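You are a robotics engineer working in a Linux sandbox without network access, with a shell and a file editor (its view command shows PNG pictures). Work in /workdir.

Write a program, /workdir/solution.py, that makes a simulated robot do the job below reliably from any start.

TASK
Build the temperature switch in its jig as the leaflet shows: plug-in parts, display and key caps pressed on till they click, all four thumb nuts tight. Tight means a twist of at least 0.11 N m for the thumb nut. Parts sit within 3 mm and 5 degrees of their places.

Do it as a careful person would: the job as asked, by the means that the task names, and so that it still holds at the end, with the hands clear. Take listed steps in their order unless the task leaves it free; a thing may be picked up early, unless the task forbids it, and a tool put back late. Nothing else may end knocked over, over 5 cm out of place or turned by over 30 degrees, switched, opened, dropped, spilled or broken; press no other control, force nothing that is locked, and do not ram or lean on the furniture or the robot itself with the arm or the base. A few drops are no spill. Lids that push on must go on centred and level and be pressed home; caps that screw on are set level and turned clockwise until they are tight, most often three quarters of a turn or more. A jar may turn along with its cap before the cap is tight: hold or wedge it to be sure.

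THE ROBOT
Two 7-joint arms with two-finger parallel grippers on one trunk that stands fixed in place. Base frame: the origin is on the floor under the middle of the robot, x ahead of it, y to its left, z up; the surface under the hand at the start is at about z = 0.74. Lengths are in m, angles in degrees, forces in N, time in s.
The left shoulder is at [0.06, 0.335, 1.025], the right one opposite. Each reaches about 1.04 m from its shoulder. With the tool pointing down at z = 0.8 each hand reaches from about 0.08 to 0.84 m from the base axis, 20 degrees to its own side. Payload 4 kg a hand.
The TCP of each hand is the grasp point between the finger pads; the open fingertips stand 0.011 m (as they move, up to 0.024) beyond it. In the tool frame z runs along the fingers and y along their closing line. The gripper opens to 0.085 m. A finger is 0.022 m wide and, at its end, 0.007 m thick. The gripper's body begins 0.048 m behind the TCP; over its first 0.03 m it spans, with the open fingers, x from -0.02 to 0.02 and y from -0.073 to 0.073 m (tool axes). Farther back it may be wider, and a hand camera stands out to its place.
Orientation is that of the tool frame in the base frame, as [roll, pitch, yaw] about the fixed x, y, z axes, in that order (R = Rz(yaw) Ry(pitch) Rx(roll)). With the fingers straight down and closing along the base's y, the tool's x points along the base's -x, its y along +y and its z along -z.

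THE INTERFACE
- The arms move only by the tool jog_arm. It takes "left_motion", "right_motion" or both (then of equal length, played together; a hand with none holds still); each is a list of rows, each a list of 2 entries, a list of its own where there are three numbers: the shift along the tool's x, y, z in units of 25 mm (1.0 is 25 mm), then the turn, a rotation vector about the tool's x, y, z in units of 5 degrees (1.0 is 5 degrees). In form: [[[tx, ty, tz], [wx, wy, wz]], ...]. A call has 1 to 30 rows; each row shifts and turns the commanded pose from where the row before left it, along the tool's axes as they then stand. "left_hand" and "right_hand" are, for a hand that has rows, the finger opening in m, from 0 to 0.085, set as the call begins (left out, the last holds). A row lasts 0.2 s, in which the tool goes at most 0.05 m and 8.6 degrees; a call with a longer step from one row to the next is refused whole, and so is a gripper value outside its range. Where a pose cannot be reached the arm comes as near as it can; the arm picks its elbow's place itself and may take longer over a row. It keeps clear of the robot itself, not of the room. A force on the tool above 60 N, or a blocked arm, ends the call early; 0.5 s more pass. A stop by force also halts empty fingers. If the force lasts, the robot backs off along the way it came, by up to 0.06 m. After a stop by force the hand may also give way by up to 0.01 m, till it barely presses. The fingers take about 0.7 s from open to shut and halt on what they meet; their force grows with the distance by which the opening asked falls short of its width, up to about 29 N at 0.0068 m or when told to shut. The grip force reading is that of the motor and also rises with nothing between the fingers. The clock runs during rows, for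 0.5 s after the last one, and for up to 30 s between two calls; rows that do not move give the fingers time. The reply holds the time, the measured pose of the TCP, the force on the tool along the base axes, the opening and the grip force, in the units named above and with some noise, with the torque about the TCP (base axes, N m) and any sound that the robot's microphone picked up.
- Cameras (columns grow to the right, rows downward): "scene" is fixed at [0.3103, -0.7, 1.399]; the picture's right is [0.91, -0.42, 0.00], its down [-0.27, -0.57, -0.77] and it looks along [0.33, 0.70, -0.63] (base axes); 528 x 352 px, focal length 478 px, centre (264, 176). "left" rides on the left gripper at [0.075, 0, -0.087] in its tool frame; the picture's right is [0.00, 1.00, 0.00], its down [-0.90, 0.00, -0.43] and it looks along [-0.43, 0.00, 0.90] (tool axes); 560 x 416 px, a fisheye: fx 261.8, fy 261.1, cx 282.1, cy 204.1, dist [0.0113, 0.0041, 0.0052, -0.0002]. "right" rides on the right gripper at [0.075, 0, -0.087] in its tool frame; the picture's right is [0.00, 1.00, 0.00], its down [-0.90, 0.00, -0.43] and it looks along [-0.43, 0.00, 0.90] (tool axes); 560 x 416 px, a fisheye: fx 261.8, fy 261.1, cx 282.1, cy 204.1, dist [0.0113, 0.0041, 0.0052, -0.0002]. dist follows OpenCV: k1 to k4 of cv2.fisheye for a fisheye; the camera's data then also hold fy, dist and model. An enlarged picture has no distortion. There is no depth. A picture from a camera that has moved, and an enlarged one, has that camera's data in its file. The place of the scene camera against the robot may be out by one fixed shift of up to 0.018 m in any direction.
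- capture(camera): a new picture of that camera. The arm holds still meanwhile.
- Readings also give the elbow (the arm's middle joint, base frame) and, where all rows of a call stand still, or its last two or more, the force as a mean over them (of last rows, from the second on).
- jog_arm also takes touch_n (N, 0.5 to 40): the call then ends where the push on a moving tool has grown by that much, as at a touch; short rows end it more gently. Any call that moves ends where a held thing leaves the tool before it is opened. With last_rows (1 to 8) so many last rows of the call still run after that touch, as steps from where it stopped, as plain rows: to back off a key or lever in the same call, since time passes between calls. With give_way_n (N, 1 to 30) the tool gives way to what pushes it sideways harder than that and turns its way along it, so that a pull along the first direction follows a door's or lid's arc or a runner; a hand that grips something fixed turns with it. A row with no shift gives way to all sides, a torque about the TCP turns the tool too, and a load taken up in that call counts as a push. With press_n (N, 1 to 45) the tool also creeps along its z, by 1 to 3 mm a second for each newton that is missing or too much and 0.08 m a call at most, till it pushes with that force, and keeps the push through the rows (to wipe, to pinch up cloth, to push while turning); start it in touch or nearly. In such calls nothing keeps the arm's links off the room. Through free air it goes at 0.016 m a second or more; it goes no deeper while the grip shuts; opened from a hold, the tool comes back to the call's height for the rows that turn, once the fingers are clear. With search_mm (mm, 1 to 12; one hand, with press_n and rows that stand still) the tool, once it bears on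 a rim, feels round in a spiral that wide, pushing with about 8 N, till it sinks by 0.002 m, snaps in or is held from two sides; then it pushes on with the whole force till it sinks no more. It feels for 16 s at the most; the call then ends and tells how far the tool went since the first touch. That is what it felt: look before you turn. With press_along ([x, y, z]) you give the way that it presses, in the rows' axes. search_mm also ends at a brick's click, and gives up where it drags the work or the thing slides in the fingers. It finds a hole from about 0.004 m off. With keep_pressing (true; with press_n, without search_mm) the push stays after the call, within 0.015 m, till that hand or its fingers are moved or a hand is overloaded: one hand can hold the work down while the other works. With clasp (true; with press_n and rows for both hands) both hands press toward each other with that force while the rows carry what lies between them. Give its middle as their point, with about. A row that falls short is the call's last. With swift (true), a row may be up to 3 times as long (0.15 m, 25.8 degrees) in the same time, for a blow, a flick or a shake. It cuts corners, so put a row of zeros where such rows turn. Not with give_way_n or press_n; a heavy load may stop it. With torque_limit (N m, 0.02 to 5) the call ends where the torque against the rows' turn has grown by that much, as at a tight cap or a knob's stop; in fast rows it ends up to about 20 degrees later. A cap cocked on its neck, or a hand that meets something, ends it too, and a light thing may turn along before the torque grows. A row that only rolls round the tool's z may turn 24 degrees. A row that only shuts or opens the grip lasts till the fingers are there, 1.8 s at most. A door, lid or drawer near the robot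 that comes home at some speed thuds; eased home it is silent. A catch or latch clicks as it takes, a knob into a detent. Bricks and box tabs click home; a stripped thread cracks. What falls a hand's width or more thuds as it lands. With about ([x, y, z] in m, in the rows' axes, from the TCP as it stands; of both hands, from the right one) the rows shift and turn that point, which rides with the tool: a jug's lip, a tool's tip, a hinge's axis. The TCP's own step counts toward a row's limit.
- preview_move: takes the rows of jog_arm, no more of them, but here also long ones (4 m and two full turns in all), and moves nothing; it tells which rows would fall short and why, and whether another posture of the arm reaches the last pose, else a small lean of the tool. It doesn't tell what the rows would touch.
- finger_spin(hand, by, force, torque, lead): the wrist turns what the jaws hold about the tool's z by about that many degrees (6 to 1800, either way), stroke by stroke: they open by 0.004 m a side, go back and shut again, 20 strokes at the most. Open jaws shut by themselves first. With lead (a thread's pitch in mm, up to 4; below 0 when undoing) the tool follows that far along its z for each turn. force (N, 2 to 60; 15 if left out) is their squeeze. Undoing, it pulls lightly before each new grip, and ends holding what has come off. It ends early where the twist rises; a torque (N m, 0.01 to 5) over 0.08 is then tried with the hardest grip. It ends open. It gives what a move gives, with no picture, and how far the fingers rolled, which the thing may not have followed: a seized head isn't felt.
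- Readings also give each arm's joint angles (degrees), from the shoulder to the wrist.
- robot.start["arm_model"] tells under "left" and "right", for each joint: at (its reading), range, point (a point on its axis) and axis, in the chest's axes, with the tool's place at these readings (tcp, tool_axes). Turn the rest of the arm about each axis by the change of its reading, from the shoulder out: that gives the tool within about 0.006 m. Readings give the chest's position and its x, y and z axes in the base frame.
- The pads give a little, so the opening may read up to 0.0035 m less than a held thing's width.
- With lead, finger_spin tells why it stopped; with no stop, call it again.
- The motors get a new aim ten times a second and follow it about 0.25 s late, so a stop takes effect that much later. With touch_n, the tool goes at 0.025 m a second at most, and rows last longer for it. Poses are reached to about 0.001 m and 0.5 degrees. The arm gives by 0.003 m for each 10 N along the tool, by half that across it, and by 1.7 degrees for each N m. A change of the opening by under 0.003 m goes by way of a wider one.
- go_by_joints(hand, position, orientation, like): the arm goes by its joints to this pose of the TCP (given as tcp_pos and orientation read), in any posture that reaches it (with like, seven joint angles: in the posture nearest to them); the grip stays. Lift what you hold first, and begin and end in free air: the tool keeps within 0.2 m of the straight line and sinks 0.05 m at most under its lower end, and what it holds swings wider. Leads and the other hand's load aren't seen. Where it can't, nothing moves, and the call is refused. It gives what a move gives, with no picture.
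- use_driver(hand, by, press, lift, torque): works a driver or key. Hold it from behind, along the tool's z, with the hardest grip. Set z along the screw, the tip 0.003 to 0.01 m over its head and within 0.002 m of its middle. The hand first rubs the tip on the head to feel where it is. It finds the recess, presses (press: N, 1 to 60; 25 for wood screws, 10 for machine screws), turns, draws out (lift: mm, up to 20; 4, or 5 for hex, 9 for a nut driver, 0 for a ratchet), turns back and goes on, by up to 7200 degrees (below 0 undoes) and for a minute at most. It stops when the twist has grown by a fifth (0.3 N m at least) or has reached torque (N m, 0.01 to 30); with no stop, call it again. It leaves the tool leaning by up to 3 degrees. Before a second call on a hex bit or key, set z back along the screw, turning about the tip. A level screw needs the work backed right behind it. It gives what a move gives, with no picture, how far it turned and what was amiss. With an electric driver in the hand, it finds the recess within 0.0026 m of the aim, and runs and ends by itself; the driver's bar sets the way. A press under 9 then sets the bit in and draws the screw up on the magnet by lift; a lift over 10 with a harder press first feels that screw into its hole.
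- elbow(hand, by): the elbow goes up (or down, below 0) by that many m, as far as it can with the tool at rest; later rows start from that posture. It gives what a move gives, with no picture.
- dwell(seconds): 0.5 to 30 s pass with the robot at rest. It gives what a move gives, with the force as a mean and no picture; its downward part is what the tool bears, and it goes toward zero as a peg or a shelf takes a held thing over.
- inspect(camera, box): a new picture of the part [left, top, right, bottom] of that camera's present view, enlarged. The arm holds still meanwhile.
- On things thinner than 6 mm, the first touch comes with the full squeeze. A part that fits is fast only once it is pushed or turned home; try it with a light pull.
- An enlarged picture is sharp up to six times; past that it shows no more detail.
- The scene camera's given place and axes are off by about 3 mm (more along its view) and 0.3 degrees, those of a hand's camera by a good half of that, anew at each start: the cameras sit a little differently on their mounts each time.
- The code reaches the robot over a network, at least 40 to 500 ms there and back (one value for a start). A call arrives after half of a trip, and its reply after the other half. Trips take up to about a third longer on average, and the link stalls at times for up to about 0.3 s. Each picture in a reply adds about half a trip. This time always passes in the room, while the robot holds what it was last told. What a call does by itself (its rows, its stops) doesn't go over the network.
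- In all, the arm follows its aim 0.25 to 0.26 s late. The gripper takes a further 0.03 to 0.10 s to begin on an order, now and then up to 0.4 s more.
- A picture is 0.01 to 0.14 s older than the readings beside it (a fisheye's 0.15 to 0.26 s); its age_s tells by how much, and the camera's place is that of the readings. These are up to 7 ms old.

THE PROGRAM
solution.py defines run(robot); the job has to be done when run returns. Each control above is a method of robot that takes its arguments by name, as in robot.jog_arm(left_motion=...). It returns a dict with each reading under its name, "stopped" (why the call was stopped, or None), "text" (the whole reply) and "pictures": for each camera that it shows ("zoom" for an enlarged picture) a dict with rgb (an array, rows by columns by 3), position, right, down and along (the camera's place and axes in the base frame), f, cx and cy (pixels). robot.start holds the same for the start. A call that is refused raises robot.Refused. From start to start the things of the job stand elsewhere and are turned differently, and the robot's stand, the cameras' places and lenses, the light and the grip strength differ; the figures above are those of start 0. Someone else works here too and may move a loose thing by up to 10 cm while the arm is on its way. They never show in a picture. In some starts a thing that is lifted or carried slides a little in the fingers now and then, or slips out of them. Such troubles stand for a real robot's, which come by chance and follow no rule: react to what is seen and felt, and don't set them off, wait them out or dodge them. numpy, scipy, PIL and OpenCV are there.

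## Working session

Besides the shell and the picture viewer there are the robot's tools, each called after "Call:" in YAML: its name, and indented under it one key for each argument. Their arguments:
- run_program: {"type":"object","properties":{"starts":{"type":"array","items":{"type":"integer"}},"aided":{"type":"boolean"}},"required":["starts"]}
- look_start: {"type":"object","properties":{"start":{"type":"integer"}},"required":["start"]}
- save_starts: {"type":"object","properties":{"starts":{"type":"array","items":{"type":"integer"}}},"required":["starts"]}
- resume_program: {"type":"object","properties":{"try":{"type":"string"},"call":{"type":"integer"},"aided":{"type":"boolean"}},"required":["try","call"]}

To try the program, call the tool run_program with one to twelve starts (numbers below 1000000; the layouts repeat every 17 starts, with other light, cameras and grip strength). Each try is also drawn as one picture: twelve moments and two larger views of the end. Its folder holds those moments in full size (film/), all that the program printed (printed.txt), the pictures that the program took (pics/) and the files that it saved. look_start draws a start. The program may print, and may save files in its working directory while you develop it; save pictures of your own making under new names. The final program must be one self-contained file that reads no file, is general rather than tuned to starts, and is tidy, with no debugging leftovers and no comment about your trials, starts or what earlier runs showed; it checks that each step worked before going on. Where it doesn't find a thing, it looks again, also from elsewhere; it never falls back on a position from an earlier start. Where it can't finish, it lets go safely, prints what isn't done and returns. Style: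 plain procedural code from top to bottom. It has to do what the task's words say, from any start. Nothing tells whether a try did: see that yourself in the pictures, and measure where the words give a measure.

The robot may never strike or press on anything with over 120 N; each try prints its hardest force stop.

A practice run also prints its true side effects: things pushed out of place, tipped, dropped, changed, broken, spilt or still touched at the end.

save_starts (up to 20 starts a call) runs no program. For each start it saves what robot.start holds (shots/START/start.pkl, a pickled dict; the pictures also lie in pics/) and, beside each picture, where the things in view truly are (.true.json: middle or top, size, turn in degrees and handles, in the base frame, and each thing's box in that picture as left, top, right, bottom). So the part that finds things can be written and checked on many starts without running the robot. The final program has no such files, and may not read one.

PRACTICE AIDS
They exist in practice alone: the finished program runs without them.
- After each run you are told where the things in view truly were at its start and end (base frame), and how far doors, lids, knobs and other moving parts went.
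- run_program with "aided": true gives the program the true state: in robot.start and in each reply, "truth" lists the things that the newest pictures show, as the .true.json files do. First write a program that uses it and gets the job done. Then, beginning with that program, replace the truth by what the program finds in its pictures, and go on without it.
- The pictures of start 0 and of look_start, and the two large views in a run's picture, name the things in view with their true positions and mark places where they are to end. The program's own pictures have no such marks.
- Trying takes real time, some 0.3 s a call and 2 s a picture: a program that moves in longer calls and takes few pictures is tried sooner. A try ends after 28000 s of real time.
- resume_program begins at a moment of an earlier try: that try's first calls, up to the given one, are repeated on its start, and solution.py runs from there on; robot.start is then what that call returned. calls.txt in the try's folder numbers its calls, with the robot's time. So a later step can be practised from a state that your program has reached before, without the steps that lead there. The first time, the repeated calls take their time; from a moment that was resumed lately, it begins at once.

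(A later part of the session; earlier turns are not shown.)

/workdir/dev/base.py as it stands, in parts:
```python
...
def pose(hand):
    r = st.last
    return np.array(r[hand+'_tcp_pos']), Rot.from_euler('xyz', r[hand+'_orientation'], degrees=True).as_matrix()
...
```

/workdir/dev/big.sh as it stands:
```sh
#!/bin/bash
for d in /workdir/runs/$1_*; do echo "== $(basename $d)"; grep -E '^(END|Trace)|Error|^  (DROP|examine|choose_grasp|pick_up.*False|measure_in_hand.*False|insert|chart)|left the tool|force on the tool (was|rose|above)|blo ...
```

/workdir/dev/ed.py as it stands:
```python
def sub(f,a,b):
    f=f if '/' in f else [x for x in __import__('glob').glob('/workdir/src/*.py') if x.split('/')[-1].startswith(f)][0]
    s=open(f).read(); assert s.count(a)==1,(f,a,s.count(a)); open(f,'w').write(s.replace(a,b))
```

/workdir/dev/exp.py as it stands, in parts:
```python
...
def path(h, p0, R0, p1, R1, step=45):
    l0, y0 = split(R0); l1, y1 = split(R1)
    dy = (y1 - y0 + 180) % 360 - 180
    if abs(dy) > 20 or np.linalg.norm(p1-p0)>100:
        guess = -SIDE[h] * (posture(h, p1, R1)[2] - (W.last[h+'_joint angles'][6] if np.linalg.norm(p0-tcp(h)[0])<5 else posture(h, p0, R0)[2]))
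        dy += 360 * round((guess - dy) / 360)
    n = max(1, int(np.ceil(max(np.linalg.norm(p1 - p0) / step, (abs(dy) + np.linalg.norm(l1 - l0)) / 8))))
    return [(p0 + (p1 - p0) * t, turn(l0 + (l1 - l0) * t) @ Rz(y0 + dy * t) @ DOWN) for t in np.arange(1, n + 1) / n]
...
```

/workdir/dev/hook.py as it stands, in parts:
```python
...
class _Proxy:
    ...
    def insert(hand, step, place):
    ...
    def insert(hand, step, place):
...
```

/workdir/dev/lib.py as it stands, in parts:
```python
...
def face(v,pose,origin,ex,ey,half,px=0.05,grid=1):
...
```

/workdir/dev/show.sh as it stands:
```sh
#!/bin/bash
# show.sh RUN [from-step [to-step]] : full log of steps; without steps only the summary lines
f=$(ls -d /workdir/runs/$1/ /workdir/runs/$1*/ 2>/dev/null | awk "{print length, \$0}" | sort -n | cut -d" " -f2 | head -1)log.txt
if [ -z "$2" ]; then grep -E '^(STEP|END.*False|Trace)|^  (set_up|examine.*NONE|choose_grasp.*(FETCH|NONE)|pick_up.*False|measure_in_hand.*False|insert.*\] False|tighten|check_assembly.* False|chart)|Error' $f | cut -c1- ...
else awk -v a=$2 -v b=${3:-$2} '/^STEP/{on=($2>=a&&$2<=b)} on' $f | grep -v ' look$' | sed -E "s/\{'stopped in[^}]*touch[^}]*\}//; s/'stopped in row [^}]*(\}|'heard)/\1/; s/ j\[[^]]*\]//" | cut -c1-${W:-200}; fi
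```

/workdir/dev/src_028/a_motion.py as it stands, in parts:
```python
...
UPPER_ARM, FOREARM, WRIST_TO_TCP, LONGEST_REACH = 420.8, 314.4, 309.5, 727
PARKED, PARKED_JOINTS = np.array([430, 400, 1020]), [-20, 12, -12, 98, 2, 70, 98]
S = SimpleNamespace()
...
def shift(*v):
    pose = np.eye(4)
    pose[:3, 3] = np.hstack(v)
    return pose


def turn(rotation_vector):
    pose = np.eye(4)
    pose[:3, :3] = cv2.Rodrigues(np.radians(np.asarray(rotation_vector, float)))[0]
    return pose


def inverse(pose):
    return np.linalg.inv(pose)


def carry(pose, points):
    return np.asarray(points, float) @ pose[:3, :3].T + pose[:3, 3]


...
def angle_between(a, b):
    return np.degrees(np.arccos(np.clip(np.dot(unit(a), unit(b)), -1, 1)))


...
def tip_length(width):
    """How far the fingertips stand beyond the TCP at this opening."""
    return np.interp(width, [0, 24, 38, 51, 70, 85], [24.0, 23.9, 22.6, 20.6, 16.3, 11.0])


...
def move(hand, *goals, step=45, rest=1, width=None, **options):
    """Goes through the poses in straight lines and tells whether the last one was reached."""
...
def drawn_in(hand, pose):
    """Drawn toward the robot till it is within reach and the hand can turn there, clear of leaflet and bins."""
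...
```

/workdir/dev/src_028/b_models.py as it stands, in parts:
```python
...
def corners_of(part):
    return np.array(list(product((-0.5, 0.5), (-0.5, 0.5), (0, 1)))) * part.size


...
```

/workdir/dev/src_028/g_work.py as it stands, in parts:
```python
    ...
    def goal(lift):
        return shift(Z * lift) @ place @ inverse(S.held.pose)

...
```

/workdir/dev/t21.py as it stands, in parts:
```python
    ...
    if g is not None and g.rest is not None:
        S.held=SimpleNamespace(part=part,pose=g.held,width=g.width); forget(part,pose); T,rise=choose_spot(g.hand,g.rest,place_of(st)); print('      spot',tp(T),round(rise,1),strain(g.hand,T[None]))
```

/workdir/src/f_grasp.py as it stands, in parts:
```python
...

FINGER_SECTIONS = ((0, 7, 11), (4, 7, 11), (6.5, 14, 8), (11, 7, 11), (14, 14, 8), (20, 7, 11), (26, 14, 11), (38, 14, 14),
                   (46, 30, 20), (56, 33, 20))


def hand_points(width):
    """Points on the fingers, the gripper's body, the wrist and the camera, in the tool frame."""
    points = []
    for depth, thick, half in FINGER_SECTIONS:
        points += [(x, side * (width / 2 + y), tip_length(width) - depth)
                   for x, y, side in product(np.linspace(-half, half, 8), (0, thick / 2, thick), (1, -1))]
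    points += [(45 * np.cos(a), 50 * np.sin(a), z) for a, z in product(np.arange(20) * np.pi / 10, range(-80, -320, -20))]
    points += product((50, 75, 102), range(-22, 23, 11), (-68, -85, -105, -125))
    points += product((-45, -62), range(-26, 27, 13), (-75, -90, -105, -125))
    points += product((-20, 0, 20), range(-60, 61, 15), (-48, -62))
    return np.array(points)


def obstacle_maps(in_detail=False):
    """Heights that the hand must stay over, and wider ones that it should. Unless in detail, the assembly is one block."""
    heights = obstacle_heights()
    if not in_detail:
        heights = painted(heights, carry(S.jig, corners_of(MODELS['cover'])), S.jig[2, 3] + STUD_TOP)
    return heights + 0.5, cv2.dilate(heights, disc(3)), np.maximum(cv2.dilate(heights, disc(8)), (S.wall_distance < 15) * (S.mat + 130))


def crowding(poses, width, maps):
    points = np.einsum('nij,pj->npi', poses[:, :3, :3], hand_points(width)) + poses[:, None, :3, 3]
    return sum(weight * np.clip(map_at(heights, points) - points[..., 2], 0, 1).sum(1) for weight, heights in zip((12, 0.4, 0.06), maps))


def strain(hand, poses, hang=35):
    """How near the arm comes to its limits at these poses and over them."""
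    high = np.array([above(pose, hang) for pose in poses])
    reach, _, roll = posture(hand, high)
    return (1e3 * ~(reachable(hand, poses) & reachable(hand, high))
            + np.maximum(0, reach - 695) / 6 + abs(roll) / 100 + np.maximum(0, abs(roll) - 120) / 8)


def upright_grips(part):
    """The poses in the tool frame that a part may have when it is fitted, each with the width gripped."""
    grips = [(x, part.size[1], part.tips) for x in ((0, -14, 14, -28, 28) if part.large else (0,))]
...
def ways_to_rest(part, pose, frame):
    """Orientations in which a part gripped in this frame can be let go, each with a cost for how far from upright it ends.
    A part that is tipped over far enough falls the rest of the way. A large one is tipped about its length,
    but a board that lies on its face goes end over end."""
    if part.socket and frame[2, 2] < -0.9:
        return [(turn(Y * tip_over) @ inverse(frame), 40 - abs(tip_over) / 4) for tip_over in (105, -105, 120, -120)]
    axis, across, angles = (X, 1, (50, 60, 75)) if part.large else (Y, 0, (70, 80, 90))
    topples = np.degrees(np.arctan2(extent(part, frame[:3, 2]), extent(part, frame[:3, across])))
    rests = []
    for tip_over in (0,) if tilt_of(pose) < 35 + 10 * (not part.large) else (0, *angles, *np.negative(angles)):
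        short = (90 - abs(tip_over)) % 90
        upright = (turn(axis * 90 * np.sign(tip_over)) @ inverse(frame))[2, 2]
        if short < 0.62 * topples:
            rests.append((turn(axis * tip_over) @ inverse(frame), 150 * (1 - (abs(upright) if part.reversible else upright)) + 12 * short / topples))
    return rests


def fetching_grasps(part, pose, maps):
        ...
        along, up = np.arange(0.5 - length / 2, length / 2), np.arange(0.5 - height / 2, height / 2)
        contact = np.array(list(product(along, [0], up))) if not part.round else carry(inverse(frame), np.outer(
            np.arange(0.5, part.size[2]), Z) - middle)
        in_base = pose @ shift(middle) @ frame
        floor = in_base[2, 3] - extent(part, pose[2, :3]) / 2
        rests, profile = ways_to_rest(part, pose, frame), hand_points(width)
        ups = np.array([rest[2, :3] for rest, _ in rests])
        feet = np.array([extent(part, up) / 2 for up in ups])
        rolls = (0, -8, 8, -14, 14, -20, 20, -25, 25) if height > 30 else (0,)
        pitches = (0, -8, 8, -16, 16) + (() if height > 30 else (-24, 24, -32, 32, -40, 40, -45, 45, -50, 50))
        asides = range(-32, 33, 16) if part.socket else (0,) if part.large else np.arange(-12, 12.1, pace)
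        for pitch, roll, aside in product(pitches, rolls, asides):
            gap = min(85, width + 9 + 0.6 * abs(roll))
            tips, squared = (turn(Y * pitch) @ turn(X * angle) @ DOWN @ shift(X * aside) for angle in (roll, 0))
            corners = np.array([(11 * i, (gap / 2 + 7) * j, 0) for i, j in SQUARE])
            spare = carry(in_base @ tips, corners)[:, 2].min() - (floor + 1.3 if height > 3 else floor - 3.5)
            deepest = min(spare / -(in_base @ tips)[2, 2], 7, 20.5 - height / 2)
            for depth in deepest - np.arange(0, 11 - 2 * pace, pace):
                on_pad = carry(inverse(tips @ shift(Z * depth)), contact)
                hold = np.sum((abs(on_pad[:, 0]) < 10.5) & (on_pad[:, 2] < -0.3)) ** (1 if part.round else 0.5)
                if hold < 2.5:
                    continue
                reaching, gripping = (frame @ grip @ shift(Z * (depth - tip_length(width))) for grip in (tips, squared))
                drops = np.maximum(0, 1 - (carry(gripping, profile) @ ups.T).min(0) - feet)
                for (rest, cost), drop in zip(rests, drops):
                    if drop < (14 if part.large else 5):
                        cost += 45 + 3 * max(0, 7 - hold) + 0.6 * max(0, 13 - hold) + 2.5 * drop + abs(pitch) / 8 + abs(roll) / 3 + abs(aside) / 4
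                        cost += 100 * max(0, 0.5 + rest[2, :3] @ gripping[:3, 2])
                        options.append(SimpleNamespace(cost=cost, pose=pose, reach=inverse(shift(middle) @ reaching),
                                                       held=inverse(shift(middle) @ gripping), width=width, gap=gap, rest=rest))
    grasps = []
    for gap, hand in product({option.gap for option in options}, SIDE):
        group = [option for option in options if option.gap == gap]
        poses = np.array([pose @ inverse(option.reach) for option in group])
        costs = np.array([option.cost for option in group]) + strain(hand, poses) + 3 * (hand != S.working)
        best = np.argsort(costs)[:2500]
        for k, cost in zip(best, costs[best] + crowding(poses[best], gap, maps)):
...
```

Call:
resume_program:
  try: "024_start4"
  call: 657
  aided: true

```text
start 4: the program ran to its end; ended at 2387 s after 313 calls; force stops 0; side effects: ts base tipped; ts base was pushed out of place; picture: runs/031_start4/film.png
truly, at the start (base frame, m): power board middle [0.58, 0.13, 0.763], turned -90.0 degrees; board pillar middle [0.812, -0.336, 0.751], turned 160.0 degrees; board pillar middle [0.753, -0.039, 0.762], turned 96.0 degrees; board pillar middle [0.69, -0.172, 0.762], turned -120.0 degrees; board pillar middle [0.565, -0.184, 0.762], turned 171.0 degrees; display board middle [0.664, 0.13, 0.765], turned -90.0 degrees; case cover middle [0.755, 0.13, 0.771], turned -90.0 degrees; plug-in relay middle [0.847, 0.265, 0.748], turned -123.0 degrees; blade fuse middle [0.762, 0.268, 0.76], turned 77.0 degrees; buzzer middle [0.668, 0.255, 0.758], turned -13.0 degrees; output connector middle [0.667, 0.213, 0.759], turned -76.0 degrees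; display module middle [0.52, -0.038, 0.757], turned -144.0 degrees; key cap middle [0.588, -0.269, 0.757], turned -168.0 degrees; key cap middle [0.669, -0.066, 0.757], turned -61.0 degrees; key cap middle [0.532, -0.093, 0.757], turned -60.0 degrees; key cap middle [0.705, -0.245, 0.757], turned 93.0 degrees
truly, at the end (base frame, m): power board middle [0.475, -0.132, 0.772], turned 51.0 degrees; board pillar middle [0.513, -0.093, 0.757], turned 56.0 degrees; board pillar middle [0.448, -0.173, 0.746], turned 37.0 degrees; board pillar middle [0.438, -0.246, 0.745], turned 163.0 degrees; board pillar middle [0.528, -0.11, 0.795], turned -135.0 degrees; display board middle [0.523, -0.157, 0.772], turned 72.0 degrees; case cover middle [0.601, -0.367, 0.771], turned -3.0 degrees; plug-in relay middle [0.459, -0.163, 0.767], turned 51.0 degrees; blade fuse middle [0.476, -0.164, 0.757], turned -173.0 degrees; buzzer middle [0.486, -0.126, 0.772], turned -49.0 degrees; output connector middle [0.502, -0.108, 0.774], turned 51.0 degrees; display module middle [0.526, -0.158, 0.77], turned 72.0 degrees; key cap middle [0.282, -0.367, 0.746], turned -16.0 degrees; key cap middle [0.545, -0.128, 0.778], turned 106.0 degrees; key cap middle [0.534, -0.125, 0.758], turned -102.0 degrees; thumb nut middle [0.659, -0.263, 0.756], turned 68.0 degrees
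failed cover
```

```bash
cd /workdir; W=135 dev/big.sh 031
```

```text
== 031_start4
 chart
 ex [404.7 -39.12 769.28] tilt 89.9 yaw -86.4 T [-0.2, -0.2, -0.3], -86.0, 90)]
 g right cost 51.8 FETCH up [ 0. -0.5 0.87] gap 50 w 41.0 [425.12 -37.82 800.45] lean [-0. -0.1] yaw -86.4
 ex [ 692.15 -309.27 750.8 ] tilt 0.0 yaw -135.8 T [-0.2, 0.3, -0.3], -136.0, 0)]
 g right cost 0.7 direct gap 67 w 59.0 [ 692.15 -309.27 793.59] lean [-0. -0.] yaw -135.8
 DROP cover [ 27.56 -75.84]
 ex [ 615.49 -103.99 776.93] tilt 24.5 yaw -96.5 T [0.2, -0.3, -0.6], -97.0, 25)]
 g right cost 1.5 direct gap 67 w 59.0 [ 628.66 -115.85 815.87] lean [16.4 18.2] yaw -93.9
 DROP cover [ 23.74 -73.4 ]
 ex NONE
 chart
 ex NONE
 ex [ 615.51 -107.02 776.53] tilt 23.1 yaw -96.7 T [0.2, 0.1, -0.4], -97.0, 23)]
 g right cost 1.1 direct gap 67 w 59.0 [ 626.51 -119.71 815.89] lean [17.4 15.1] yaw -94.3
 DROP cover [ 7.82 -24.55]
 ex NONE
 chart
 ex [697.83 -64.49 789.46] tilt 174.8 yaw -99.8 T [-1.7, 1.5, 2.0], -100.0, 180)]
 g right cost 255.4 FETCH up [ 0. 0.97 -0.26] gap 68 w 59.0 [697.71 -64.48 790.74] lean [-0.2 -5.2] yaw -99.8
 pick_up False share 0.61 
 ex [698.47 -60.24 792.16] tilt 174.6 yaw 80.4 T [-0.4, -2.5, -0.7], -100.0, 180)]
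 g right cost 258.7 FETCH up [ 0. 0.97 -0.26] gap 68 w 59.0 [698.35 -60.22 793.45] lean [-0.8 -5.3] yaw 80.4
 ex [602.65 326.78 791.75] tilt 179.5 yaw -0.2 T [0.2, -0.9, -0.2], 0.0, 180)]
 g left cost 255.3 FETCH up [ 0. -0.97 -0.26] gap 68 w 59.0 [602.64 326.77 793.04] lean [ 0.2 -0.4] yaw 179.8
 ex NONE
 chart
 ex [ 557.62 -348.12 791.47] tilt 179.8 yaw 123.9 T [0.4, 0.1, 0.1], 124.0, 180)]
 g right cost 256.0 FETCH up [ 0. -0.97 -0.26] gap 68 w 59.0 [ 557.62 -348.12 792.76] lean [0.2 0. ] yaw -56.1
 ex [598.9 327.41 791.41] tilt 179.8 yaw 0.3 T [0.0, -0.4, 0.1], 0.0, 180)]
 g left cost 255.3 FETCH up [ 0. -0.97 -0.26] gap 68 w 59.0 [598.9 327.41 792.7 ] lean [ 0. -0.2] yaw -179.7
 ex [ 599.52 -365.52 791.78] tilt 179.4 yaw 179.8 T [0.3, -0.4, -0.3], 180.0, 180)]
 g right cost 255.2 FETCH up [ 0. 0.97 -0.26] gap 68 w 59.0 [ 599.51 -365.52 793.07] lean [-0.2 -0.6] yaw 179.8
 ex [596.84 328.75 791.87] tilt 179.7 yaw -178.6 T [0.0, 0.2, -0.3], -179.0, 180)]
 g left cost 255.3 FETCH up [ 0. 0.97 -0.26] gap 68 w 59.0 [596.83 328.75 793.16] lean [ 0.1 -0.3] yaw -178.6
 ex [ 601.65 -371.01 791.96] tilt 177.1 yaw 1.2 T [0.3, -0.0, -0.5], 1.0, 180)]
 g right cost 256.5 FETCH up [ 0. -0.97 -0.26] gap 68 w 59.0 [ 601.65 -371.07 793.25] lean [ 2.9 -0. ] yaw -178.8
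 pick_up False share 0.38 
 ex [ 601.77 -369.43 791.9 ] tilt 179.8 yaw 1.2 T [0.2, -0.5, -0.4], 1.0, 180)]
 g right cost 260.0 FETCH up [ 0. 0.97 -0.26] gap 76 w 59.0 [ 601.66 -364.15 792.52] lean [-14.2 -0.5] yaw -178.8
 ex [603.45 325.86 791.97] tilt 179.6 yaw 178.3 T [0.4, 0.1, -0.4], 178.0, 180)]
 g left cost 255.2 FETCH up [ 0. 0.97 -0.26] gap 68 w 59.0 [603.44 325.85 793.25] lean [ 0.1 -0.4] yaw 178.3
END 15 cover False
```

View /workdir/runs/031_start4/film.png

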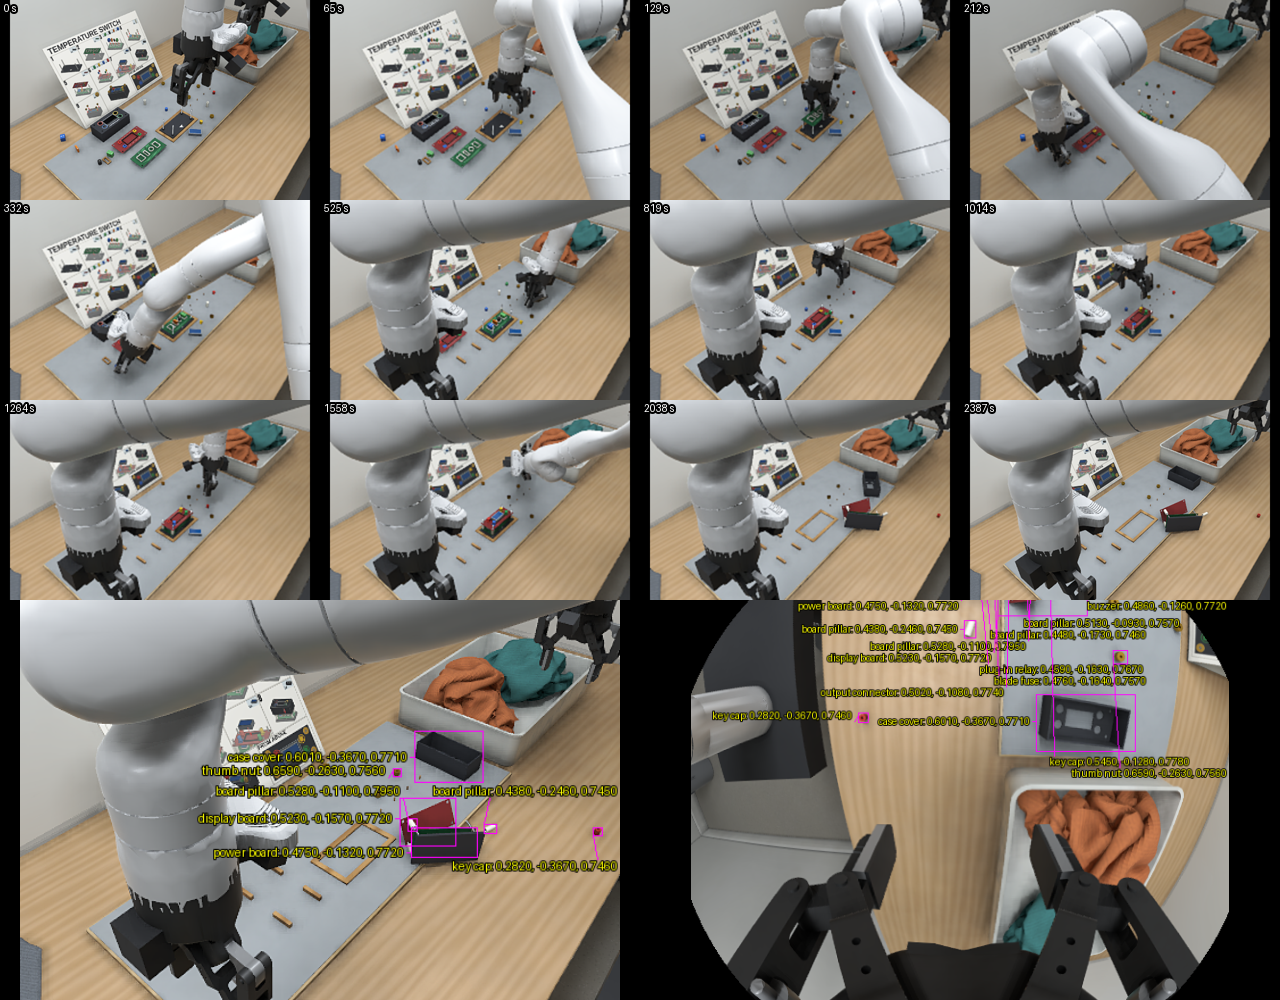

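```bash
cd /workdir; W=165 dev/show.sh 031_start4 15 | awk '/DROP cover \[ 27/{on=1} on' | grep -v '_hand.: 85' | head -64
```

```text
  DROP cover [ 27.56 -75.84]
    #668 t1598 r r2 {'right_hand': 8.0} [ 617.2 -106.1  858.7] lean [-0. -0.] yaw -90.1 F[0.2, -0.4, -0.1] w8.0  
    #669 t1599 r r4  [ 618.6 -105.3  890.7] lean [-0. -0.] yaw -90.1 F[0.8, -0.2, -0.1] w8.0  
  identify [15.0s] ['jig', 'cover'] 2v at [ 617.2  -106.04  802.95] -> cover 0.80 [ 615.49 -103.99  776.93] tilt 24.5 yaw -96.5
  examine [15.1s] cover -> cover [ 615.49 -103.99  776.93] tilt 24.5 yaw -96.5 TRUE [('case cover', [0.2, -0.3, -0.6], -97.0, 25)]
  choose_grasp [0.1s] right cost 1.5 direct gap 67 w 59.0 [ 628.66 -115.85  815.87] lean [16.4 18.2] yaw -93.9
    #674 t1623 r r9 {'right_hand': 67.0} [ 638.1 -125.7  846.7] lean [16.3 17.8] yaw -93.9 F[-0.1, 0.0, -0.5] w67.3  
    #676 t1626 r r10 {'touch_n': 4} [ 629.5 -115.4  815.8] lean [16.3 18.3] yaw -93.9 F[-0.4, -0.7, -0.2] w67.3  
    #677 t1628 r r3 {'right_hand': 0.0} [ 629.7 -115.3  816.1] lean [16.3 18.3] yaw -93.9 F[1.1, -0.1, 2.4] w59.1  
    #678 t1630 r r4  [ 628.6 -116.1  820.6] lean [16.3 18.3] yaw -93.9 F[0.3, -0.7, -1.1] w59.1  
  pick_up [0.0s] True share 0.82 [-0.42  0.   42.99] tilt 180.0 yaw 180.0
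    #679 t1633 r r10  [ 614.5 -102.   859.9] lean [0.3 0.2] yaw -89.8 F[0.2, 0.0, -0.5] w59.1  
    #680 t1634 r r2 {'right_hand': 66.1} [ 614.3 -102.2  859.8] lean [0.2 0.1] yaw -89.9 F[-0.4, 0.1, -0.5] w65.8  
    #681 t1636 r r2 {'right_hand': 0.0} [ 614.9 -101.6  859.7] lean [0.2 0.1] yaw -89.9 F[0.0, 0.0, 0.4] w0.0  
  DROP cover [ 23.74 -73.4 ]
    #682 t1637 r r2 {'right_hand': 8.0} [ 615.  -101.6  859.8] lean [0.2 0.1] yaw -89.9 F[0.2, -0.5, 0.5] w7.9  
    #683 t1639 r r4  [ 615.4 -102.9  892.6] lean [0.2 0.1] yaw -89.9 F[0.4, 0.6, -0.3] w7.9  
  identify [35.5s] ['jig', 'cover'] 2v at [ 614.86 -101.94  802.95] -> cover 0.30 [ 622.26 -115.59  765.93] tilt 4.5 yaw -93.9
  examine [35.6s] cover -> NONE
    #694 t1685 r r8  [ 429.7 -400.  1021.8] lean [-0.1 -0.1] yaw -90.2 F[-0.1, -0.1, 0.1] w84.8  
  chart [1.9s] blu994(582,-43) dar166(509,485) dar1684(448,443) dar6773(640,-121) dar7878(757,462) dar7916(609,-24) dar9378(590,464) gre14(614,28) whi8012(864,-203) 
  identify [4.5s] ['jig', 'cover'] 2v at [757.27 462.48 759.8 ] -> cover 0.40 [766.85 450.7  772.52] tilt 75.6 yaw 152.9
  identify [9.8s] ['jig', 'cover'] 4v at [757.27 462.48 759.8 ] -> cover 0.34 [779.65 475.95 781.9 ] tilt 159.0 yaw -26.9
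  examine [14.4s] cover -> NONE
    #709 t1726 l r15  [ 428.   398.9 1019.7] lean [ 0.  -0.1] yaw 90.0 F[0.8, 0.7, 0.2] w85.2  
  identify [5.0s] ['jig', 'cover'] 2v at [ 639.96 -120.85  759.8 ] -> cover 0.84 [ 615.51 -107.02  776.53] tilt 23.1 yaw -96.7
  examine [5.1s] cover -> cover [ 615.51 -107.02  776.53] tilt 23.1 yaw -96.7 TRUE [('case cover', [0.2, 0.1, -0.4], -97.0, 23)]
  choose_grasp [0.1s] right cost 1.1 direct gap 67 w 59.0 [ 626.51 -119.71  815.89] lean [17.4 15.1] yaw -94.3
    #714 t1742 r r9 {'right_hand': 67.0} [ 635.1 -127.5  847.2] lean [17.4 15. ] yaw -94.0 F[0.1, -0.3, 0.4] w67.2  
    #716 t1745 r r10 {'touch_n': 4} [ 627.4 -118.4  816.7] lean [17.2 15.3] yaw -94.1 F[-1.5, 0.5, 0.3] w67.2  
    #717 t1746 r r3 {'touch_n': 4} [ 627.5 -120.   816.8] lean [17.2 15.3] yaw -94.1 F[0.1, -0.2, 0.9] w67.2  
    #718 t1748 r r3 {'right_hand': 0.0} [ 627.6 -120.   816.9] lean [17.2 15.3] yaw -94.1 F[-0.4, -1.1, 3.2] w59.2  
    #719 t1750 r r4  [ 626.6 -118.6  821.2] lean [17.2 15.3] yaw -94.1 F[-0.1, 0.1, -0.6] w59.2  
  pick_up [0.1s] True share 0.82 [ 0.05  0.   43.96] tilt 180.0 yaw 180.0
    #720 t1753 r r10  [597.7 -53.8 861.4] lean [0.2 0. ] yaw -90.0 F[-0.3, 0.2, 0.0] w59.2  
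    #721 t1754 r r2 {'right_hand': 66.2} [597.9 -54.1 861.4] lean [0.3 0.1] yaw -90.0 F[-0.1, -0.2, -0.8] w66.2  
    #722 t1756 r r2 {'right_hand': 0.0} [597.9 -54.1 861.3] lean [0.3 0.1] yaw -90.0 F[0.4, -0.2, -0.4] w0.0  
  DROP cover [  7.82 -24.55]
    #723 t1758 r r2 {'right_hand': 8.0} [597.9 -54.1 861.3] lean [0.3 0.1] yaw -90.0 F[0.2, -0.4, 0.4] w7.8  
    #724 t1759 r r4  [598.8 -54.4 893.1] lean [0.4 0. ] yaw -90.0 F[-0.7, -0.2, 0.3] w7.8  
  identify [38.9s] ['jig', 'cover'] 2v at [597.86 -53.93 802.95] -> cover 0.42 [590.42 -30.29 750.39] tilt 1.8 yaw -90.5
  identify [84.6s] ['jig', 'cover'] 4v at [597.86 -53.93 802.95] -> jig 0.45 [590.5  -31.52 753.58] tilt 3.5 yaw 90.0
  examine [123.6s] cover -> NONE
    #739 t1843 r r8  [ 429.3 -400.1 1018.9] lean [-0.2 -0. ] yaw -90.0 F[-0.8, -0.4, 0.2] w85.4  
  chart [2.1s] blu972(582,-43) dar10244(704,-62) dar1438(617,-33) dar156(507,482) dar3495(608,-1) dar612(447,411) dar6266(767,461) dar9563(594,465) gre12(614,28) whi
    #746 t1856 l r8  [ 429.5  399.9 1019.9] lean [ 0.  -0.1] yaw 90.0 F[0.9, 0.1, 0.0] w85.2  
  identify [4.1s] ['jig', 'cover'] 2v at [703.63 -62.28 759.8 ] -> cover 0.66 [697.83 -64.49 789.46] tilt 174.8 yaw -99.8
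  examine [4.2s] cover -> cover [697.83 -64.49 789.46] tilt 174.8 yaw -99.8 TRUE [('case cover', [-1.7, 1.5, 2.0], -100.0, 180)]
  choose_grasp [0.3s] right cost 255.4 FETCH up [ 0.    0.97 -0.26] gap 68 w 59.0 [697.71 -64.48 790.74] lean [-0.2 -5.2] yaw -99.8
    #751 t1870 r r5 {'right_hand': 68.0} [693.5 -65.1 842.9] lean [-0.4 -5. ] yaw -99.8 F[-0.3, -1.0, 0.2] w68.3  
    #752 t1872 r r7 {'touch_n': 5} [695.4 -63.7 825. ] lean [-0.  -5.4] yaw -99.9 F[0.1, 0.1, 0.2] w68.3  
    #754 t1875 r r10 {'touch_n': 4} [699.1 -65.1 791.4] lean [-0.  -5.4] yaw -99.9 F[0.3, 0.4, -0.2] w68.3  
    #755 t1877 r r3 {'touch_n': 4} [698.2 -65.1 790.6] lean [-0.3 -5.2] yaw -99.5 F[0.4, 0.2, -0.3] w68.3  
    #756 t1878 r r3 {'right_hand': 0.0} [698.2 -65.  790.9] lean [-0.3 -5.2] yaw -99.5 F[-0.3, 1.1, 0.2] w60.5  
    #757 t1880 r r2 {'right_hand': 68.0} [698.2 -65.  791. ] lean [-0.3 -5.2] yaw -99.5 F[0.5, 0.3, 0.7] w67.9  
  pick_up [0.0s] False share 0.61 
    #758 t1882 r r7  [693.1 -64.4 842.9] lean [-0.2 -5.3] yaw -99.5 F[-0.1, 0.4, -0.4] w67.9  
  identify [3.6s] ['jig', 'cover'] 2v at [699.68 -64.55 769.01] -> cover 0.66 [698.47 -60.24 792.16] tilt 174.6 yaw 80.4
  examine [3.7s] cover -> cover [698.47 -60.24 792.16] tilt 174.6 yaw 80.4 TRUE [('case cover', [-0.4, -2.5, -0.7], -100.0, 180)]
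  choose_grasp [0.3s] right cost 258.7 FETCH up [ 0.    0.97 -0.26] gap 68 w 59.0 [698.35 -60.22 793.45] lean [-0.8 -5.3] yaw 80.4
    #763 t1898 r r27 {'right_hand': 68.0} [694.4 -60.  840.6] lean [-0.9 -5.2] yaw 80.4 F[0.2, -0.2, 0.6] w67.6  
    #764 t1901 r r7 {'touch_n': 5} [694.7 -61.  827.4] lean [-0.9 -5.2] yaw 80.5 F[0.2, -0.3, 0.0] w67.6  
    #766 t1904 r r10 {'touch_n': 4} [697.8 -60.5 793.6] lean [-0.9 -5.2] yaw 80.5 F[0.2, 0.6, 0.3] w67.6  
    #767 t1906 r r3 {'right_hand': 0.0} [697.8 -60.2 794.2] lean [-0.9 -5.3] yaw 80.5 F[-0.5, -0.9, -0.2] w60.0  
```

```bash
cd /workdir; W=175 dev/show.sh 031_start4 15 | awk '/#767 /{on=1} on' | grep -v '_hand.: 85' | head -42; ls runs/031_start4/film
```

```text
    #767 t1906 r r3 {'right_hand': 0.0} [697.8 -60.2 794.2] lean [-0.9 -5.3] yaw 80.5 F[-0.5, -0.9, -0.2] w60.0  
    #768 t1908 r r4  [698.4 -60.6 799. ] lean [-0.9 -5.3] yaw 80.5 F[0.4, 0.4, -0.2] w60.0  
  pick_up [0.0s] True share 0.76 [-0.36  0.    1.49] tilt 0.0 yaw 180.0
  choose_spot [1.0s] [600.36 278.73 805.73] lean [75. -0.] yaw 180.0 rise 15.4
    #769 t1915 r r29  [600.7 260.4 855.4] lean [75. -0.] yaw -180.0 F[0.1, 0.3, 0.0] w60.0  
    #770 t1918 r r8 {'touch_n': 5} [599.8 278.8 819.8] lean [75. -0.] yaw -180.0 F[0.9, -0.8, 0.0] w60.0  
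    #771 t1921 r r11 {'touch_n': 2} [600.8 280.6 806.7] lean [75. -0.] yaw -180.0 F[0.3, -0.6, -0.6] w60.0  
    #772 t1922 r r2 {'right_hand': 68.0} [600.7 280.5 806.6] lean [75. -0.] yaw -180.0 F[0.8, 0.6, -0.3] w67.5  
    #773 t1925 r r8  [599.6 234.  842.8] lean [74.9 -0. ] yaw -180.0 F[-0.3, -0.2, 0.0] w67.5  
    #774 t1931 r r27  [ 431.1 -398.7 1018.4] lean [0.2 0.1] yaw -90.1 F[0.7, -0.3, 0.4] w67.5  
    #775 t1936 r r0 {'position': [0.43, -0.4, 1.02], 'like': [-20, 12, -12, 98, 2, 70, 98], 'orientation': [180.0, 0.0, 90.0]} [ 430.1 -399.3 1019.9] lean [-0.1 -0. ] yaw -89.
  identify [3.5s] ['jig', 'cover'] 2v at [600.44 301.87 770.8 ] -> cover 0.84 [602.65 326.78 791.75] tilt 179.5 yaw -0.2
  examine [3.6s] cover -> cover [602.65 326.78 791.75] tilt 179.5 yaw -0.2 TRUE [('case cover', [0.2, -0.9, -0.2], 0.0, 180)]
  choose_grasp [0.2s] left cost 255.3 FETCH up [ 0.   -0.97 -0.26] gap 68 w 59.0 [602.64 326.77 793.04] lean [ 0.2 -0.4] yaw 179.8
    #780 t1950 l r14 {'left_hand': 68.0} [603.1 326.  842. ] lean [ 0.5 -0.4] yaw 179.8 F[-0.5, 0.7, 0.4] w68.4  
    #781 t1952 l r7 {'touch_n': 5} [602.4 326.4 827.6] lean [ 0.5 -0.4] yaw 179.7 F[0.1, -0.2, 0.6] w68.4  
    #783 t1956 l r10 {'touch_n': 4} [603.4 326.8 793.7] lean [ 0.1 -0.5] yaw 179.8 F[0.0, 1.0, 0.1] w68.4  
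    #784 t1957 l r3 {'left_hand': 0.0} [603.5 326.6 794.2] lean [-0.  -0.5] yaw 179.8 F[-0.8, -0.6, 3.3] w58.9  
    #785 t1959 l r4  [602.  327.6 798.7] lean [-0.  -0.5] yaw 179.8 F[0.4, 0.3, -0.4] w58.9  
  pick_up [0.0s] True share 0.92 [-0.84  0.    1.89] tilt 0.0 yaw 0.0
  choose_spot [1.0s] [ 599.16 -318.35  805.73] lean [-75.  -0.] yaw -0.0 rise 15.3
    #786 t1967 l r30  [ 600.7 -182.6  863.9] lean [-60.2   0.3] yaw -35.0 F[0.1, -1.5, -2.7] w58.9 {'heard': 'pop, thud, thud'} 
    #787 t1969 l r8  [ 599.5 -300.8  858.7] lean [-75.1  -0.5] yaw 0.4 F[0.1, -0.8, -1.3] w58.9  
    #788 t1972 l r8 {'touch_n': 5} [ 599.7 -319.4  820.3] lean [-75.   -0.4] yaw 0.3 F[-0.3, 0.3, 0.1] w58.9  
    #789 t1975 l r11 {'touch_n': 2} [ 600.5 -316.7  807.4] lean [-75.    0.1] yaw -0.1 F[0.2, -0.1, 0.2] w58.9  
    #790 t1977 l r2 {'left_hand': 66.9} [ 600.4 -316.7  807.5] lean [-75.    0.1] yaw -0.1 F[-0.3, -0.7, -0.4] w67.0  
    #791 t1979 l r8  [ 600.  -272.2  843.6] lean [-75.    0.1] yaw -0.1 F[0.2, 0.2, -1.0] w67.0  
    #792 t1986 l r30  [500.6 127.1 979.5] lean [-30.5   0.3] yaw -160.6 F[-0.1, 0.2, -0.6] w67.0  
    #793 t1990 l r19  [ 432.1  400.5 1019.2] lean [-0.1 -0. ] yaw 90.0 F[0.3, -0.8, 0.0] w67.0  
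  identify [4.2s] ['jig', 'cover'] 2v at [ 601.31 -338.35  770.8 ] -> cover 0.54 [ 587.79 -332.98  778.32] tilt 81.2 yaw -56.0
  identify [6.9s] ['jig', 'cover'] 4v at [ 601.31 -338.35  770.8 ] -> cover 0.26 [ 565.65 -345.75  801.45] tilt 168.4 yaw -47.5
  examine [11.2s] cover -> NONE
    #808 t2026 r r8  [ 431.5 -401.3 1020.1] lean [0. 0.] yaw -90.0 F[-1.1, -0.3, 0.3] w85.0  
  chart [2.0s] blu288(454,-173) dar11326(554,-353) dar117(433,-180) dar1729(448,444) dar2685(536,-174) dar4391(462,-128) dar7830(757,462) dar9977(586,466) gre140(425,-164) gre
    #815 t2038 l r8  [ 430.9  400.2 1020.1] lean [-0.1 -0.1] yaw 90.0 F[-0.4, 0.6, 0.0] w84.9  
  identify [4.2s] ['jig', 'cover'] 2v at [ 554.23 -353.11  759.8 ] -> cover 0.81 [ 557.62 -348.12  791.47] tilt 179.8 yaw 123.9
  examine [4.3s] cover -> cover [ 557.62 -348.12  791.47] tilt 179.8 yaw 123.9 TRUE [('case cover', [0.4, 0.1, 0.1], 124.0, 180)]
  choose_grasp [0.3s] right cost 256.0 FETCH up [ 0.   -0.97 -0.26] gap 68 w 59.0 [ 557.62 -348.12  792.76] lean [0.2 0. ] yaw -56.1
    #820 t2052 r r8 {'right_hand': 68.0} [ 557.8 -348.2  841.4] lean [ 0.1 -0. ] yaw -56.1 F[0.3, -1.2, 0.1] w68.5  
    #821 t2054 r r7 {'touch_n': 5} [ 556.  -348.6  826.7] lean [ 0.1 -0. ] yaw -56.1 F[0.2, 0.1, -0.8] w68.5  
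    #823 t2058 r r10 {'touch_n': 4} [ 558.4 -348.1  793.8] lean [ 0.1 -0. ] yaw -56.1 F[0.3, 0.1, 0.8] w68.5  
    #824 t2060 r r3 {'right_hand': 0.0} [ 558.5 -348.1  794.2] lean [ 0.1 -0.1] yaw -56.1 F[-0.8, 0.1, -0.1] w58.9  
00_0s.png
01_65s.png
02_129s.png
03_212s.png
04_332s.png
05_525s.png
06_819s.png
07_1014s.png
08_1264s.png
09_1558s.png
10_2038s.png
11_2387s.png
```

```bash
cd /workdir; grep -n 'hang_of\|above(' src/*.py dev/hook.py | cut -c1-190
```

```text
src/a_motion.py:180:def above(pose, hang=25):
src/a_motion.py:186:def hang_of(pose):
src/a_motion.py:203:    start = above(S.aim[hand])
src/a_motion.py:206:    arrived = move(hand, start, high, rest) or S.reply['stopped'] and move(hand, above(S.aim[hand]), high, rest)
src/a_motion.py:222:        start, end = above(S.aim[hand], max(hang_of(S.aim[hand]), hang_of(goal))), above(goal, hang_of(goal))
src/c_vision.py:46:def from_above(view, corner, shape, cell):
src/c_vision.py:96:    tones, inside = from_above(view, corner, (count, count), cell)
src/d_survey.py:42:    flats = [from_above(view, np.array([*MAP_CORNER, S.mat]), MAP_SHAPE, 1) for view in views]
src/e_find.py:124:        (old, old_inside), (new, new_inside) = (from_above(view, corner + level, (170, 170), 1) for view in (before, now))
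src/f_grasp.py:37:    high = np.array([above(pose, hang) for pose in poses])
src/f_grasp.py:190:    costs += strain(hand, tools, max(35, hang_of(tools[0])))
src/g_work.py:10:    move(hand, clear, above(clear), step=20, rest=0)
src/g_work.py:81:    if part.large and tilt_of(rest) < 1 and holding(hand) and travel(hand, drawn_in(hand, above(S.aim[hand], hang_of(S.aim[hand]))), rest=3):
dev/hook.py:110:        travel(hand, above(T, hang_of(T)), rest=0); w = opening(hand)
dev/hook.py:123:        travel(hand, above(T, hang_of(T)), rest=0); w = opening(hand)
```

```bash
cd /workdir; python3 - <<'E'
import sys; sys.path.insert(0,'dev')
from ed import sub
sub('a_','''def above(pose, hang=25):
    """Backed off steeply till a load that hangs that far under the TCP clears the studs."""
    aside = -pose[:2, 2] / max(-pose[2, 2], 2 * np.linalg.norm(pose[:2, 2]))
    return shift(np.array([*aside, 1]) * max(0, S.mat + 66 + hang - pose[2, 3])) @ pose


def hang_of(pose):
    if S.held is None:
        return 25
    return max(25, pose[2, 3] - carry(pose @ S.held.pose, corners_of(S.held.part))[:, 2].min())
''','''def hand_points(width):
    """Points on the fingers, the gripper's body, the wrist and the camera, in the tool frame."""
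    points = []
    for depth, thick, half in FINGER_SECTIONS:
        points += [(x, side * (width / 2 + y), tip_length(width) - depth)
                   for x, y, side in product(np.linspace(-half, half, 8), (0, thick / 2, thick), (1, -1))]
    points += [(45 * np.cos(a), 50 * np.sin(a), z) for a, z in product(np.arange(20) * np.pi / 10, range(-80, -320, -20))]
    points += product((50, 75, 102), range(-22, 23, 11), (-68, -85, -105, -125))
    points += product((-45, -62), range(-26, 27, 13), (-75, -90, -105, -125))
    points += product((-20, 0, 20), range(-60, 61, 15), (-48, -62))
    return np.array(points)


def hand_and_load():
    if S.held is None:
        return hand_points(85)
    return np.vstack([hand_points(S.held.width), carry(S.held.pose, corners_of(S.held.part))])


def hang_of(pose):
    """How far the hand or its load reaches under the TCP."""
    return max(25, -(hand_and_load() @ pose[2, :3]).min())


def hang_between(*poses):
    """The same at its worst, while the hand rolls and leans from one pose to the other."""
    x, y, z = hand_and_load().T
    leans = np.radians(np.linspace(0, max(angle_between(-Z, pose[:3, 2]) for pose in poses), 8))[:, None]
    return max(25, (np.hypot(x, y) * np.sin(leans) + z * np.cos(leans)).max())


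def above(pose, hang=None):
    """Backed off steeply till all that hangs under the TCP clears the studs."""
    aside = -pose[:2, 2] / max(-pose[2, 2], 2 * np.linalg.norm(pose[:2, 2]))
    return shift(np.array([*aside, 1]) * max(0, S.mat + 66 + (hang or hang_of(pose)) - pose[2, 3])) @ pose
''')
sub('a_','''        start, end = above(S.aim[hand], max(hang_of(S.aim[hand]), hang_of(goal))), above(goal, hang_of(goal))
        low = end[2, 3] > goal[2, 3]
        arrived = move(hand, start, drawn_in(hand, start), drawn_in(hand, end), end, rest=1 if low else rest, width=width)
''','''        start, end, hang = above(S.aim[hand]), above(goal), hang_between(S.aim[hand], goal)
        across, low = [drawn_in(hand, above(pose, hang)) for pose in (start, end)], end[2, 3] > goal[2, 3]
        arrived = move(hand, start, *across, end, rest=1 if low else rest, width=width)
''')
sub('a_','''PARKED, PARKED_JOINTS''','''FINGER_SECTIONS = ((0, 7, 11), (4, 7, 11), (6.5, 14, 8), (11, 7, 11), (14, 14, 8), (20, 7, 11), (26, 14, 11), (38, 14, 14),
                   (46, 30, 20), (56, 33, 20))  # distance from the tip, thickness, half width
PARKED, PARKED_JOINTS''')
s=open('src/f_grasp.py').read(); a=s.index('FINGER_SECTIONS = '); b=s.index('def obstacle_maps'); open('src/f_grasp.py','w').write(s[:a]+s[b:])
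sub('g_','drawn_in(hand, above(S.aim[hand], hang_of(S.aim[hand])))','drawn_in(hand, above(S.aim[hand]))')
sub('f_','''    but a board that lies on its face goes end over end."""
    if part.socket and frame[2, 2] < -0.9:
        return [(turn(Y * tip_over) @ inverse(frame), 40 - abs(tip_over) / 4) for tip_over in (105, -105, 120, -120)]
''','''    but goes end over end if it lies on its face."""
    if part.large and frame[2, 2] < -0.9:
        balanced = 90 + np.degrees(np.arctan2(part.size[2], part.size[0]))
        return [(turn(Y * way * (balanced + beyond)) @ inverse(frame), 17 - beyond / 4) for way, beyond in product((1, -1), (15, 30))]
''')
sub('f_','''        rolls = (0, -8, 8, -14, 14, -20, 20, -25, 25) if height > 30 else (0,)
        pitches = (0, -8, 8, -16, 16) + (() if height > 30 else (-24, 24, -32, 32, -40, 40, -45, 45, -50, 50))
        asides = range(-32, 33, 16) if part.socket else (0,) if part.large else np.arange(-12, 12.1, pace)
''','''        upturned = part.large and frame[2, 2] < -0.9
        tall = height > 30 and not upturned
        rolls = (0, -8, 8, -14, 14, -20, 20, -25, 25) if tall else (0,)
        pitches = (0, -8, 8, -16, 16) + (() if tall else (-24, 24, -32, 32, -40, 40, -45, 45, -50, 50))
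        asides = range(-48, 49, 8) if upturned else range(-32, 33, 16) if part.socket else (0,) if part.large else np.arange(-12, 12.1, pace)
''')
sub('f_','''                hold = np.sum((abs(on_pad[:, 0]) < 10.5) & (on_pad[:, 2] < -0.3)) ** (1 if part.round else 0.5)
                if hold < 2.5:
''','''                hold = np.sum((abs(on_pad[:, 0]) < 10.5) & (on_pad[:, 2] < -0.3)) ** (1 if part.round else 0.5)
                if hold < 2.5 or np.any((abs(on_pad[:, 0]) < 20) & (on_pad[:, 2] < -36)):
''')
sub('f_','''                        cost += 100 * max(0, 0.5 + rest[2, :3] @ gripping[:3, 2])
''','''                        cost += 100 * max(0, 0.5 + rest[2, :3] @ gripping[:3, 2]) + upturned * (60 - rest[2, :3] @ gripping[:3, 3]) / 2
''')
E
sed -i "s/print('      spot',tp(T),round(rise,1),strain(g.hand,T\[None\]))/print('      spot',tp(T),round(rise,1),strain(g.hand,T[None]),'hang',round(hang_of(T)),round(hang_between(T,g.pose@inverse(g.reach))),'held',pp(g.held)); S.held=None/" dev/t21.py
python3 dev/t21.py 2>&1 | cut -c1-200
```

```text
027_start44 display board [635.28  -9.7  757.86] tilt 15.6 yaw -72.5 -> right 181 w28.7 gap37 [623.9   3.5 782.5] lean [  4.7 -14.9] yaw -72.5 rest None 0.2s
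027_start44 display board [635.28  -9.7  757.86] tilt 15.6 yaw -72.5 -> left 305 w50.9 gap60 [639.2  -2.  779.5] lean [-20.    9.6] yaw 109.7 rest [0. 0. 1.] 0.1s
      spot [420.  -73.8 762.2] lean [-16.   0.] yaw 90.0 0 [0.24] hang 25 59 held [-0.22 -0.   23.27] tilt 164.0 yaw -0.0
027_start44 display board [531.9  -97.2  759.66] tilt 179.3 yaw 89.1 -> right 94 w50.9 gap60 [ 530.7 -160.6  777.1] lean [45.  -1.3] yaw 89.4 rest [-0.96  0.    0.27] 0.2s
      spot [ 669.9 -142.6  862.8] lean [-30.4 -52.6] yaw 150.0 0 [3.89] hang 112 125 held [-32.57  -0.    57.17] tilt 45.0 yaw -180.0
027_start44 display board [506.9  -97.2  759.66] tilt 179.3 yaw 89.1 -> right 92 w50.9 gap60 [ 505.8 -155.4  776.4] lean [50.  -1.3] yaw -90.6 rest [-0.96  0.    0.27] 0.2s
      spot [ 668.4 -151.5  858. ] lean [-14.4 -53.9] yaw -15.0 0 [0.42] hang 107 120 held [24.61  0.   55.35] tilt 50.0 yaw 0.0
027_start44 display board [ 694.39 -323.35  759.83] tilt 179.6 yaw 119.5 -> right 93 w50.9 gap60 [ 665.7 -272.8  776.5] lean [-43.4 -24.9] yaw 119.3 rest [0.96 0.   0.27] 0.2s
      spot [ 668.5 -151.6  857.9] lean [-14.4 -53.9] yaw -15.0 0 [0.42] hang 107 120 held [24.61 -0.   55.26] tilt 50.0 yaw -180.0
027_start44 display board [ 623.58 -114.19  774.33] tilt 65.0 yaw -90.6 -> right 56 w5.8 gap23 [ 628.9 -114.2  806. ] lean [ 0.1 11. ] yaw -90.6 rest [0.   0.5  0.87] 1.8s
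      spot [600.  232.4 780.2] lean [60. -0.] yaw 180.0 0 [0.22] hang 29 81 held [-0.   0.8 31.9] tilt 90.0 yaw -180.0
027_start44 display board [ 623.58 -114.19  774.33] tilt 65.0 yaw -90.6 -> right 53 w5.8 gap15 [611.  -98.1 803.6] lean [ -0.3 -25. ] yaw -90.6 rest [ 0.   -0.5   0.87] 1.8s
      spot [552.3 224.1 780.2] lean [ 52. -30.] yaw -30.0 0 [0.55] hang 29 94 held [-16.   -0.8  31.9] tilt 90.0 yaw 180.0
024_start46 cover [588.92  55.13 773.16] tilt 14.2 yaw -89.6 -> left 1 w59.0 gap67 [589.   44.6 814.6] lean [14.2  0.1] yaw 90.4 rest None 0.1s
024_start46 cover [588.92  55.13 773.16] tilt 14.2 yaw -89.6 -> left 1 w59.0 gap67 [588.8  65.6 814.6] lean [-14.2  -0.1] yaw 90.4 rest None 0.1s
024_start4 cover [404.68 -39.17 769.58] tilt 89.9 yaw 93.6 -> right 52 w41.0 gap50 [425.1 -37.9 800.7] lean [ 0.  -0.1] yaw -86.4 rest [0.   0.5  0.87] 0.4s
      spot [ 680.9 -300.9  798.9] lean [-42.4 -42.4] yaw -135.0 0 [0.55] hang 48 89 held [  0.   -20.52  31.13] tilt 90.0 yaw 0.0
024_start4 cover [444.68 -39.17 769.58] tilt 89.9 yaw 93.6 -> right 52 w41.0 gap50 [424.2 -40.5 800.7] lean [-0.   0.1] yaw -86.4 rest [ 0.   -0.5   0.87] 0.4s
      spot [587.  274.  798.9] lean [58.  15.5] yaw -165.0 0 [0.09] hang 48 89 held [ 0.   20.52 31.13] tilt 90.0 yaw -0.0
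024_start4 cover [430.   -39.17 781.  ] tilt 180.0 yaw 93.6 -> None 0.2s
024_start10 power board [590.67 -79.87 776.74] tilt 131.7 yaw 90.0 -> right 62 w6.5 gap31 [600.4 -79.9 806.8] lean [ 0.  16.7] yaw -90.0 rest [0.   0.5  0.87] 1.9s
      spot [566.2 216.1 780.2] lean [ 52. -30.] yaw -30.0 0 [0.57] hang 29 81 held [ 0.  -0.8 31.9] tilt 90.0 yaw 0.0
024_start10 power board [590.67 -79.87 776.74] tilt 131.7 yaw 90.0 -> left 49 w6.5 gap16 [568.9 -79.9 800. ] lean [ -0.  -41.7] yaw 90.0 rest [ 0.   -0.5   0.87] 1.9s
      spot [552.9 206.7 780.2] lean [-58.  -15.5] yaw -165.0 0 [0.48] hang 29 81 held [-0.  -0.8 31.9] tilt 90.0 yaw 180.0
024_start10 power board [590.67 -79.87 776.74] tilt 48.0 yaw 90.0 -> left 49 w6.5 gap16 [569.9 -79.9 801. ] lean [ -0. -42.] yaw 90.0 rest [0.   0.5  0.87] 1.9s
      spot [ 392.9 -313.3  769.2] lean [-58.  -15.5] yaw 15.0 0 [0.56] hang 29 81 held [-0.   0.8 31.9] tilt 90.0 yaw -180.0
024_start10 power board [590.67 -79.87 776.74] tilt 48.0 yaw 90.0 -> left 23 w23.9 gap32 [571.3 -90.9 794.1] lean [ -0. -48.] yaw 90.0 rest None 0.1s
024_start13 display board [644.9   32.16 753.97] tilt 6.6 yaw -88.7 -> left 412 w50.9 gap60 [641.1  96.7 774. ] lean [-45.   -6.2] yaw 88.6 rest [0. 0. 1.] 0.2s
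      spot [416.7  62.4 761.8] lean [-43.5  11.6] yaw 75.0 1.7 [1.17] hang 25 127 held [31.43 -0.   59.96] tilt 135.0 yaw -0.0
024_start13 display board [644.9   32.16 753.97] tilt 6.6 yaw -88.7 -> left 15 w28.7 gap37 [647.8  32.2 779.4] lean [-0.1  6.6] yaw 91.3 rest None 0.1s
024_start49 display board [421.2  59.2 739.9] tilt 0.0 yaw -88.7 -> right 9 w28.7 gap37 [421.2  59.2 765.5] lean [ 0. -0.] yaw -88.7 rest None 0.1s
```

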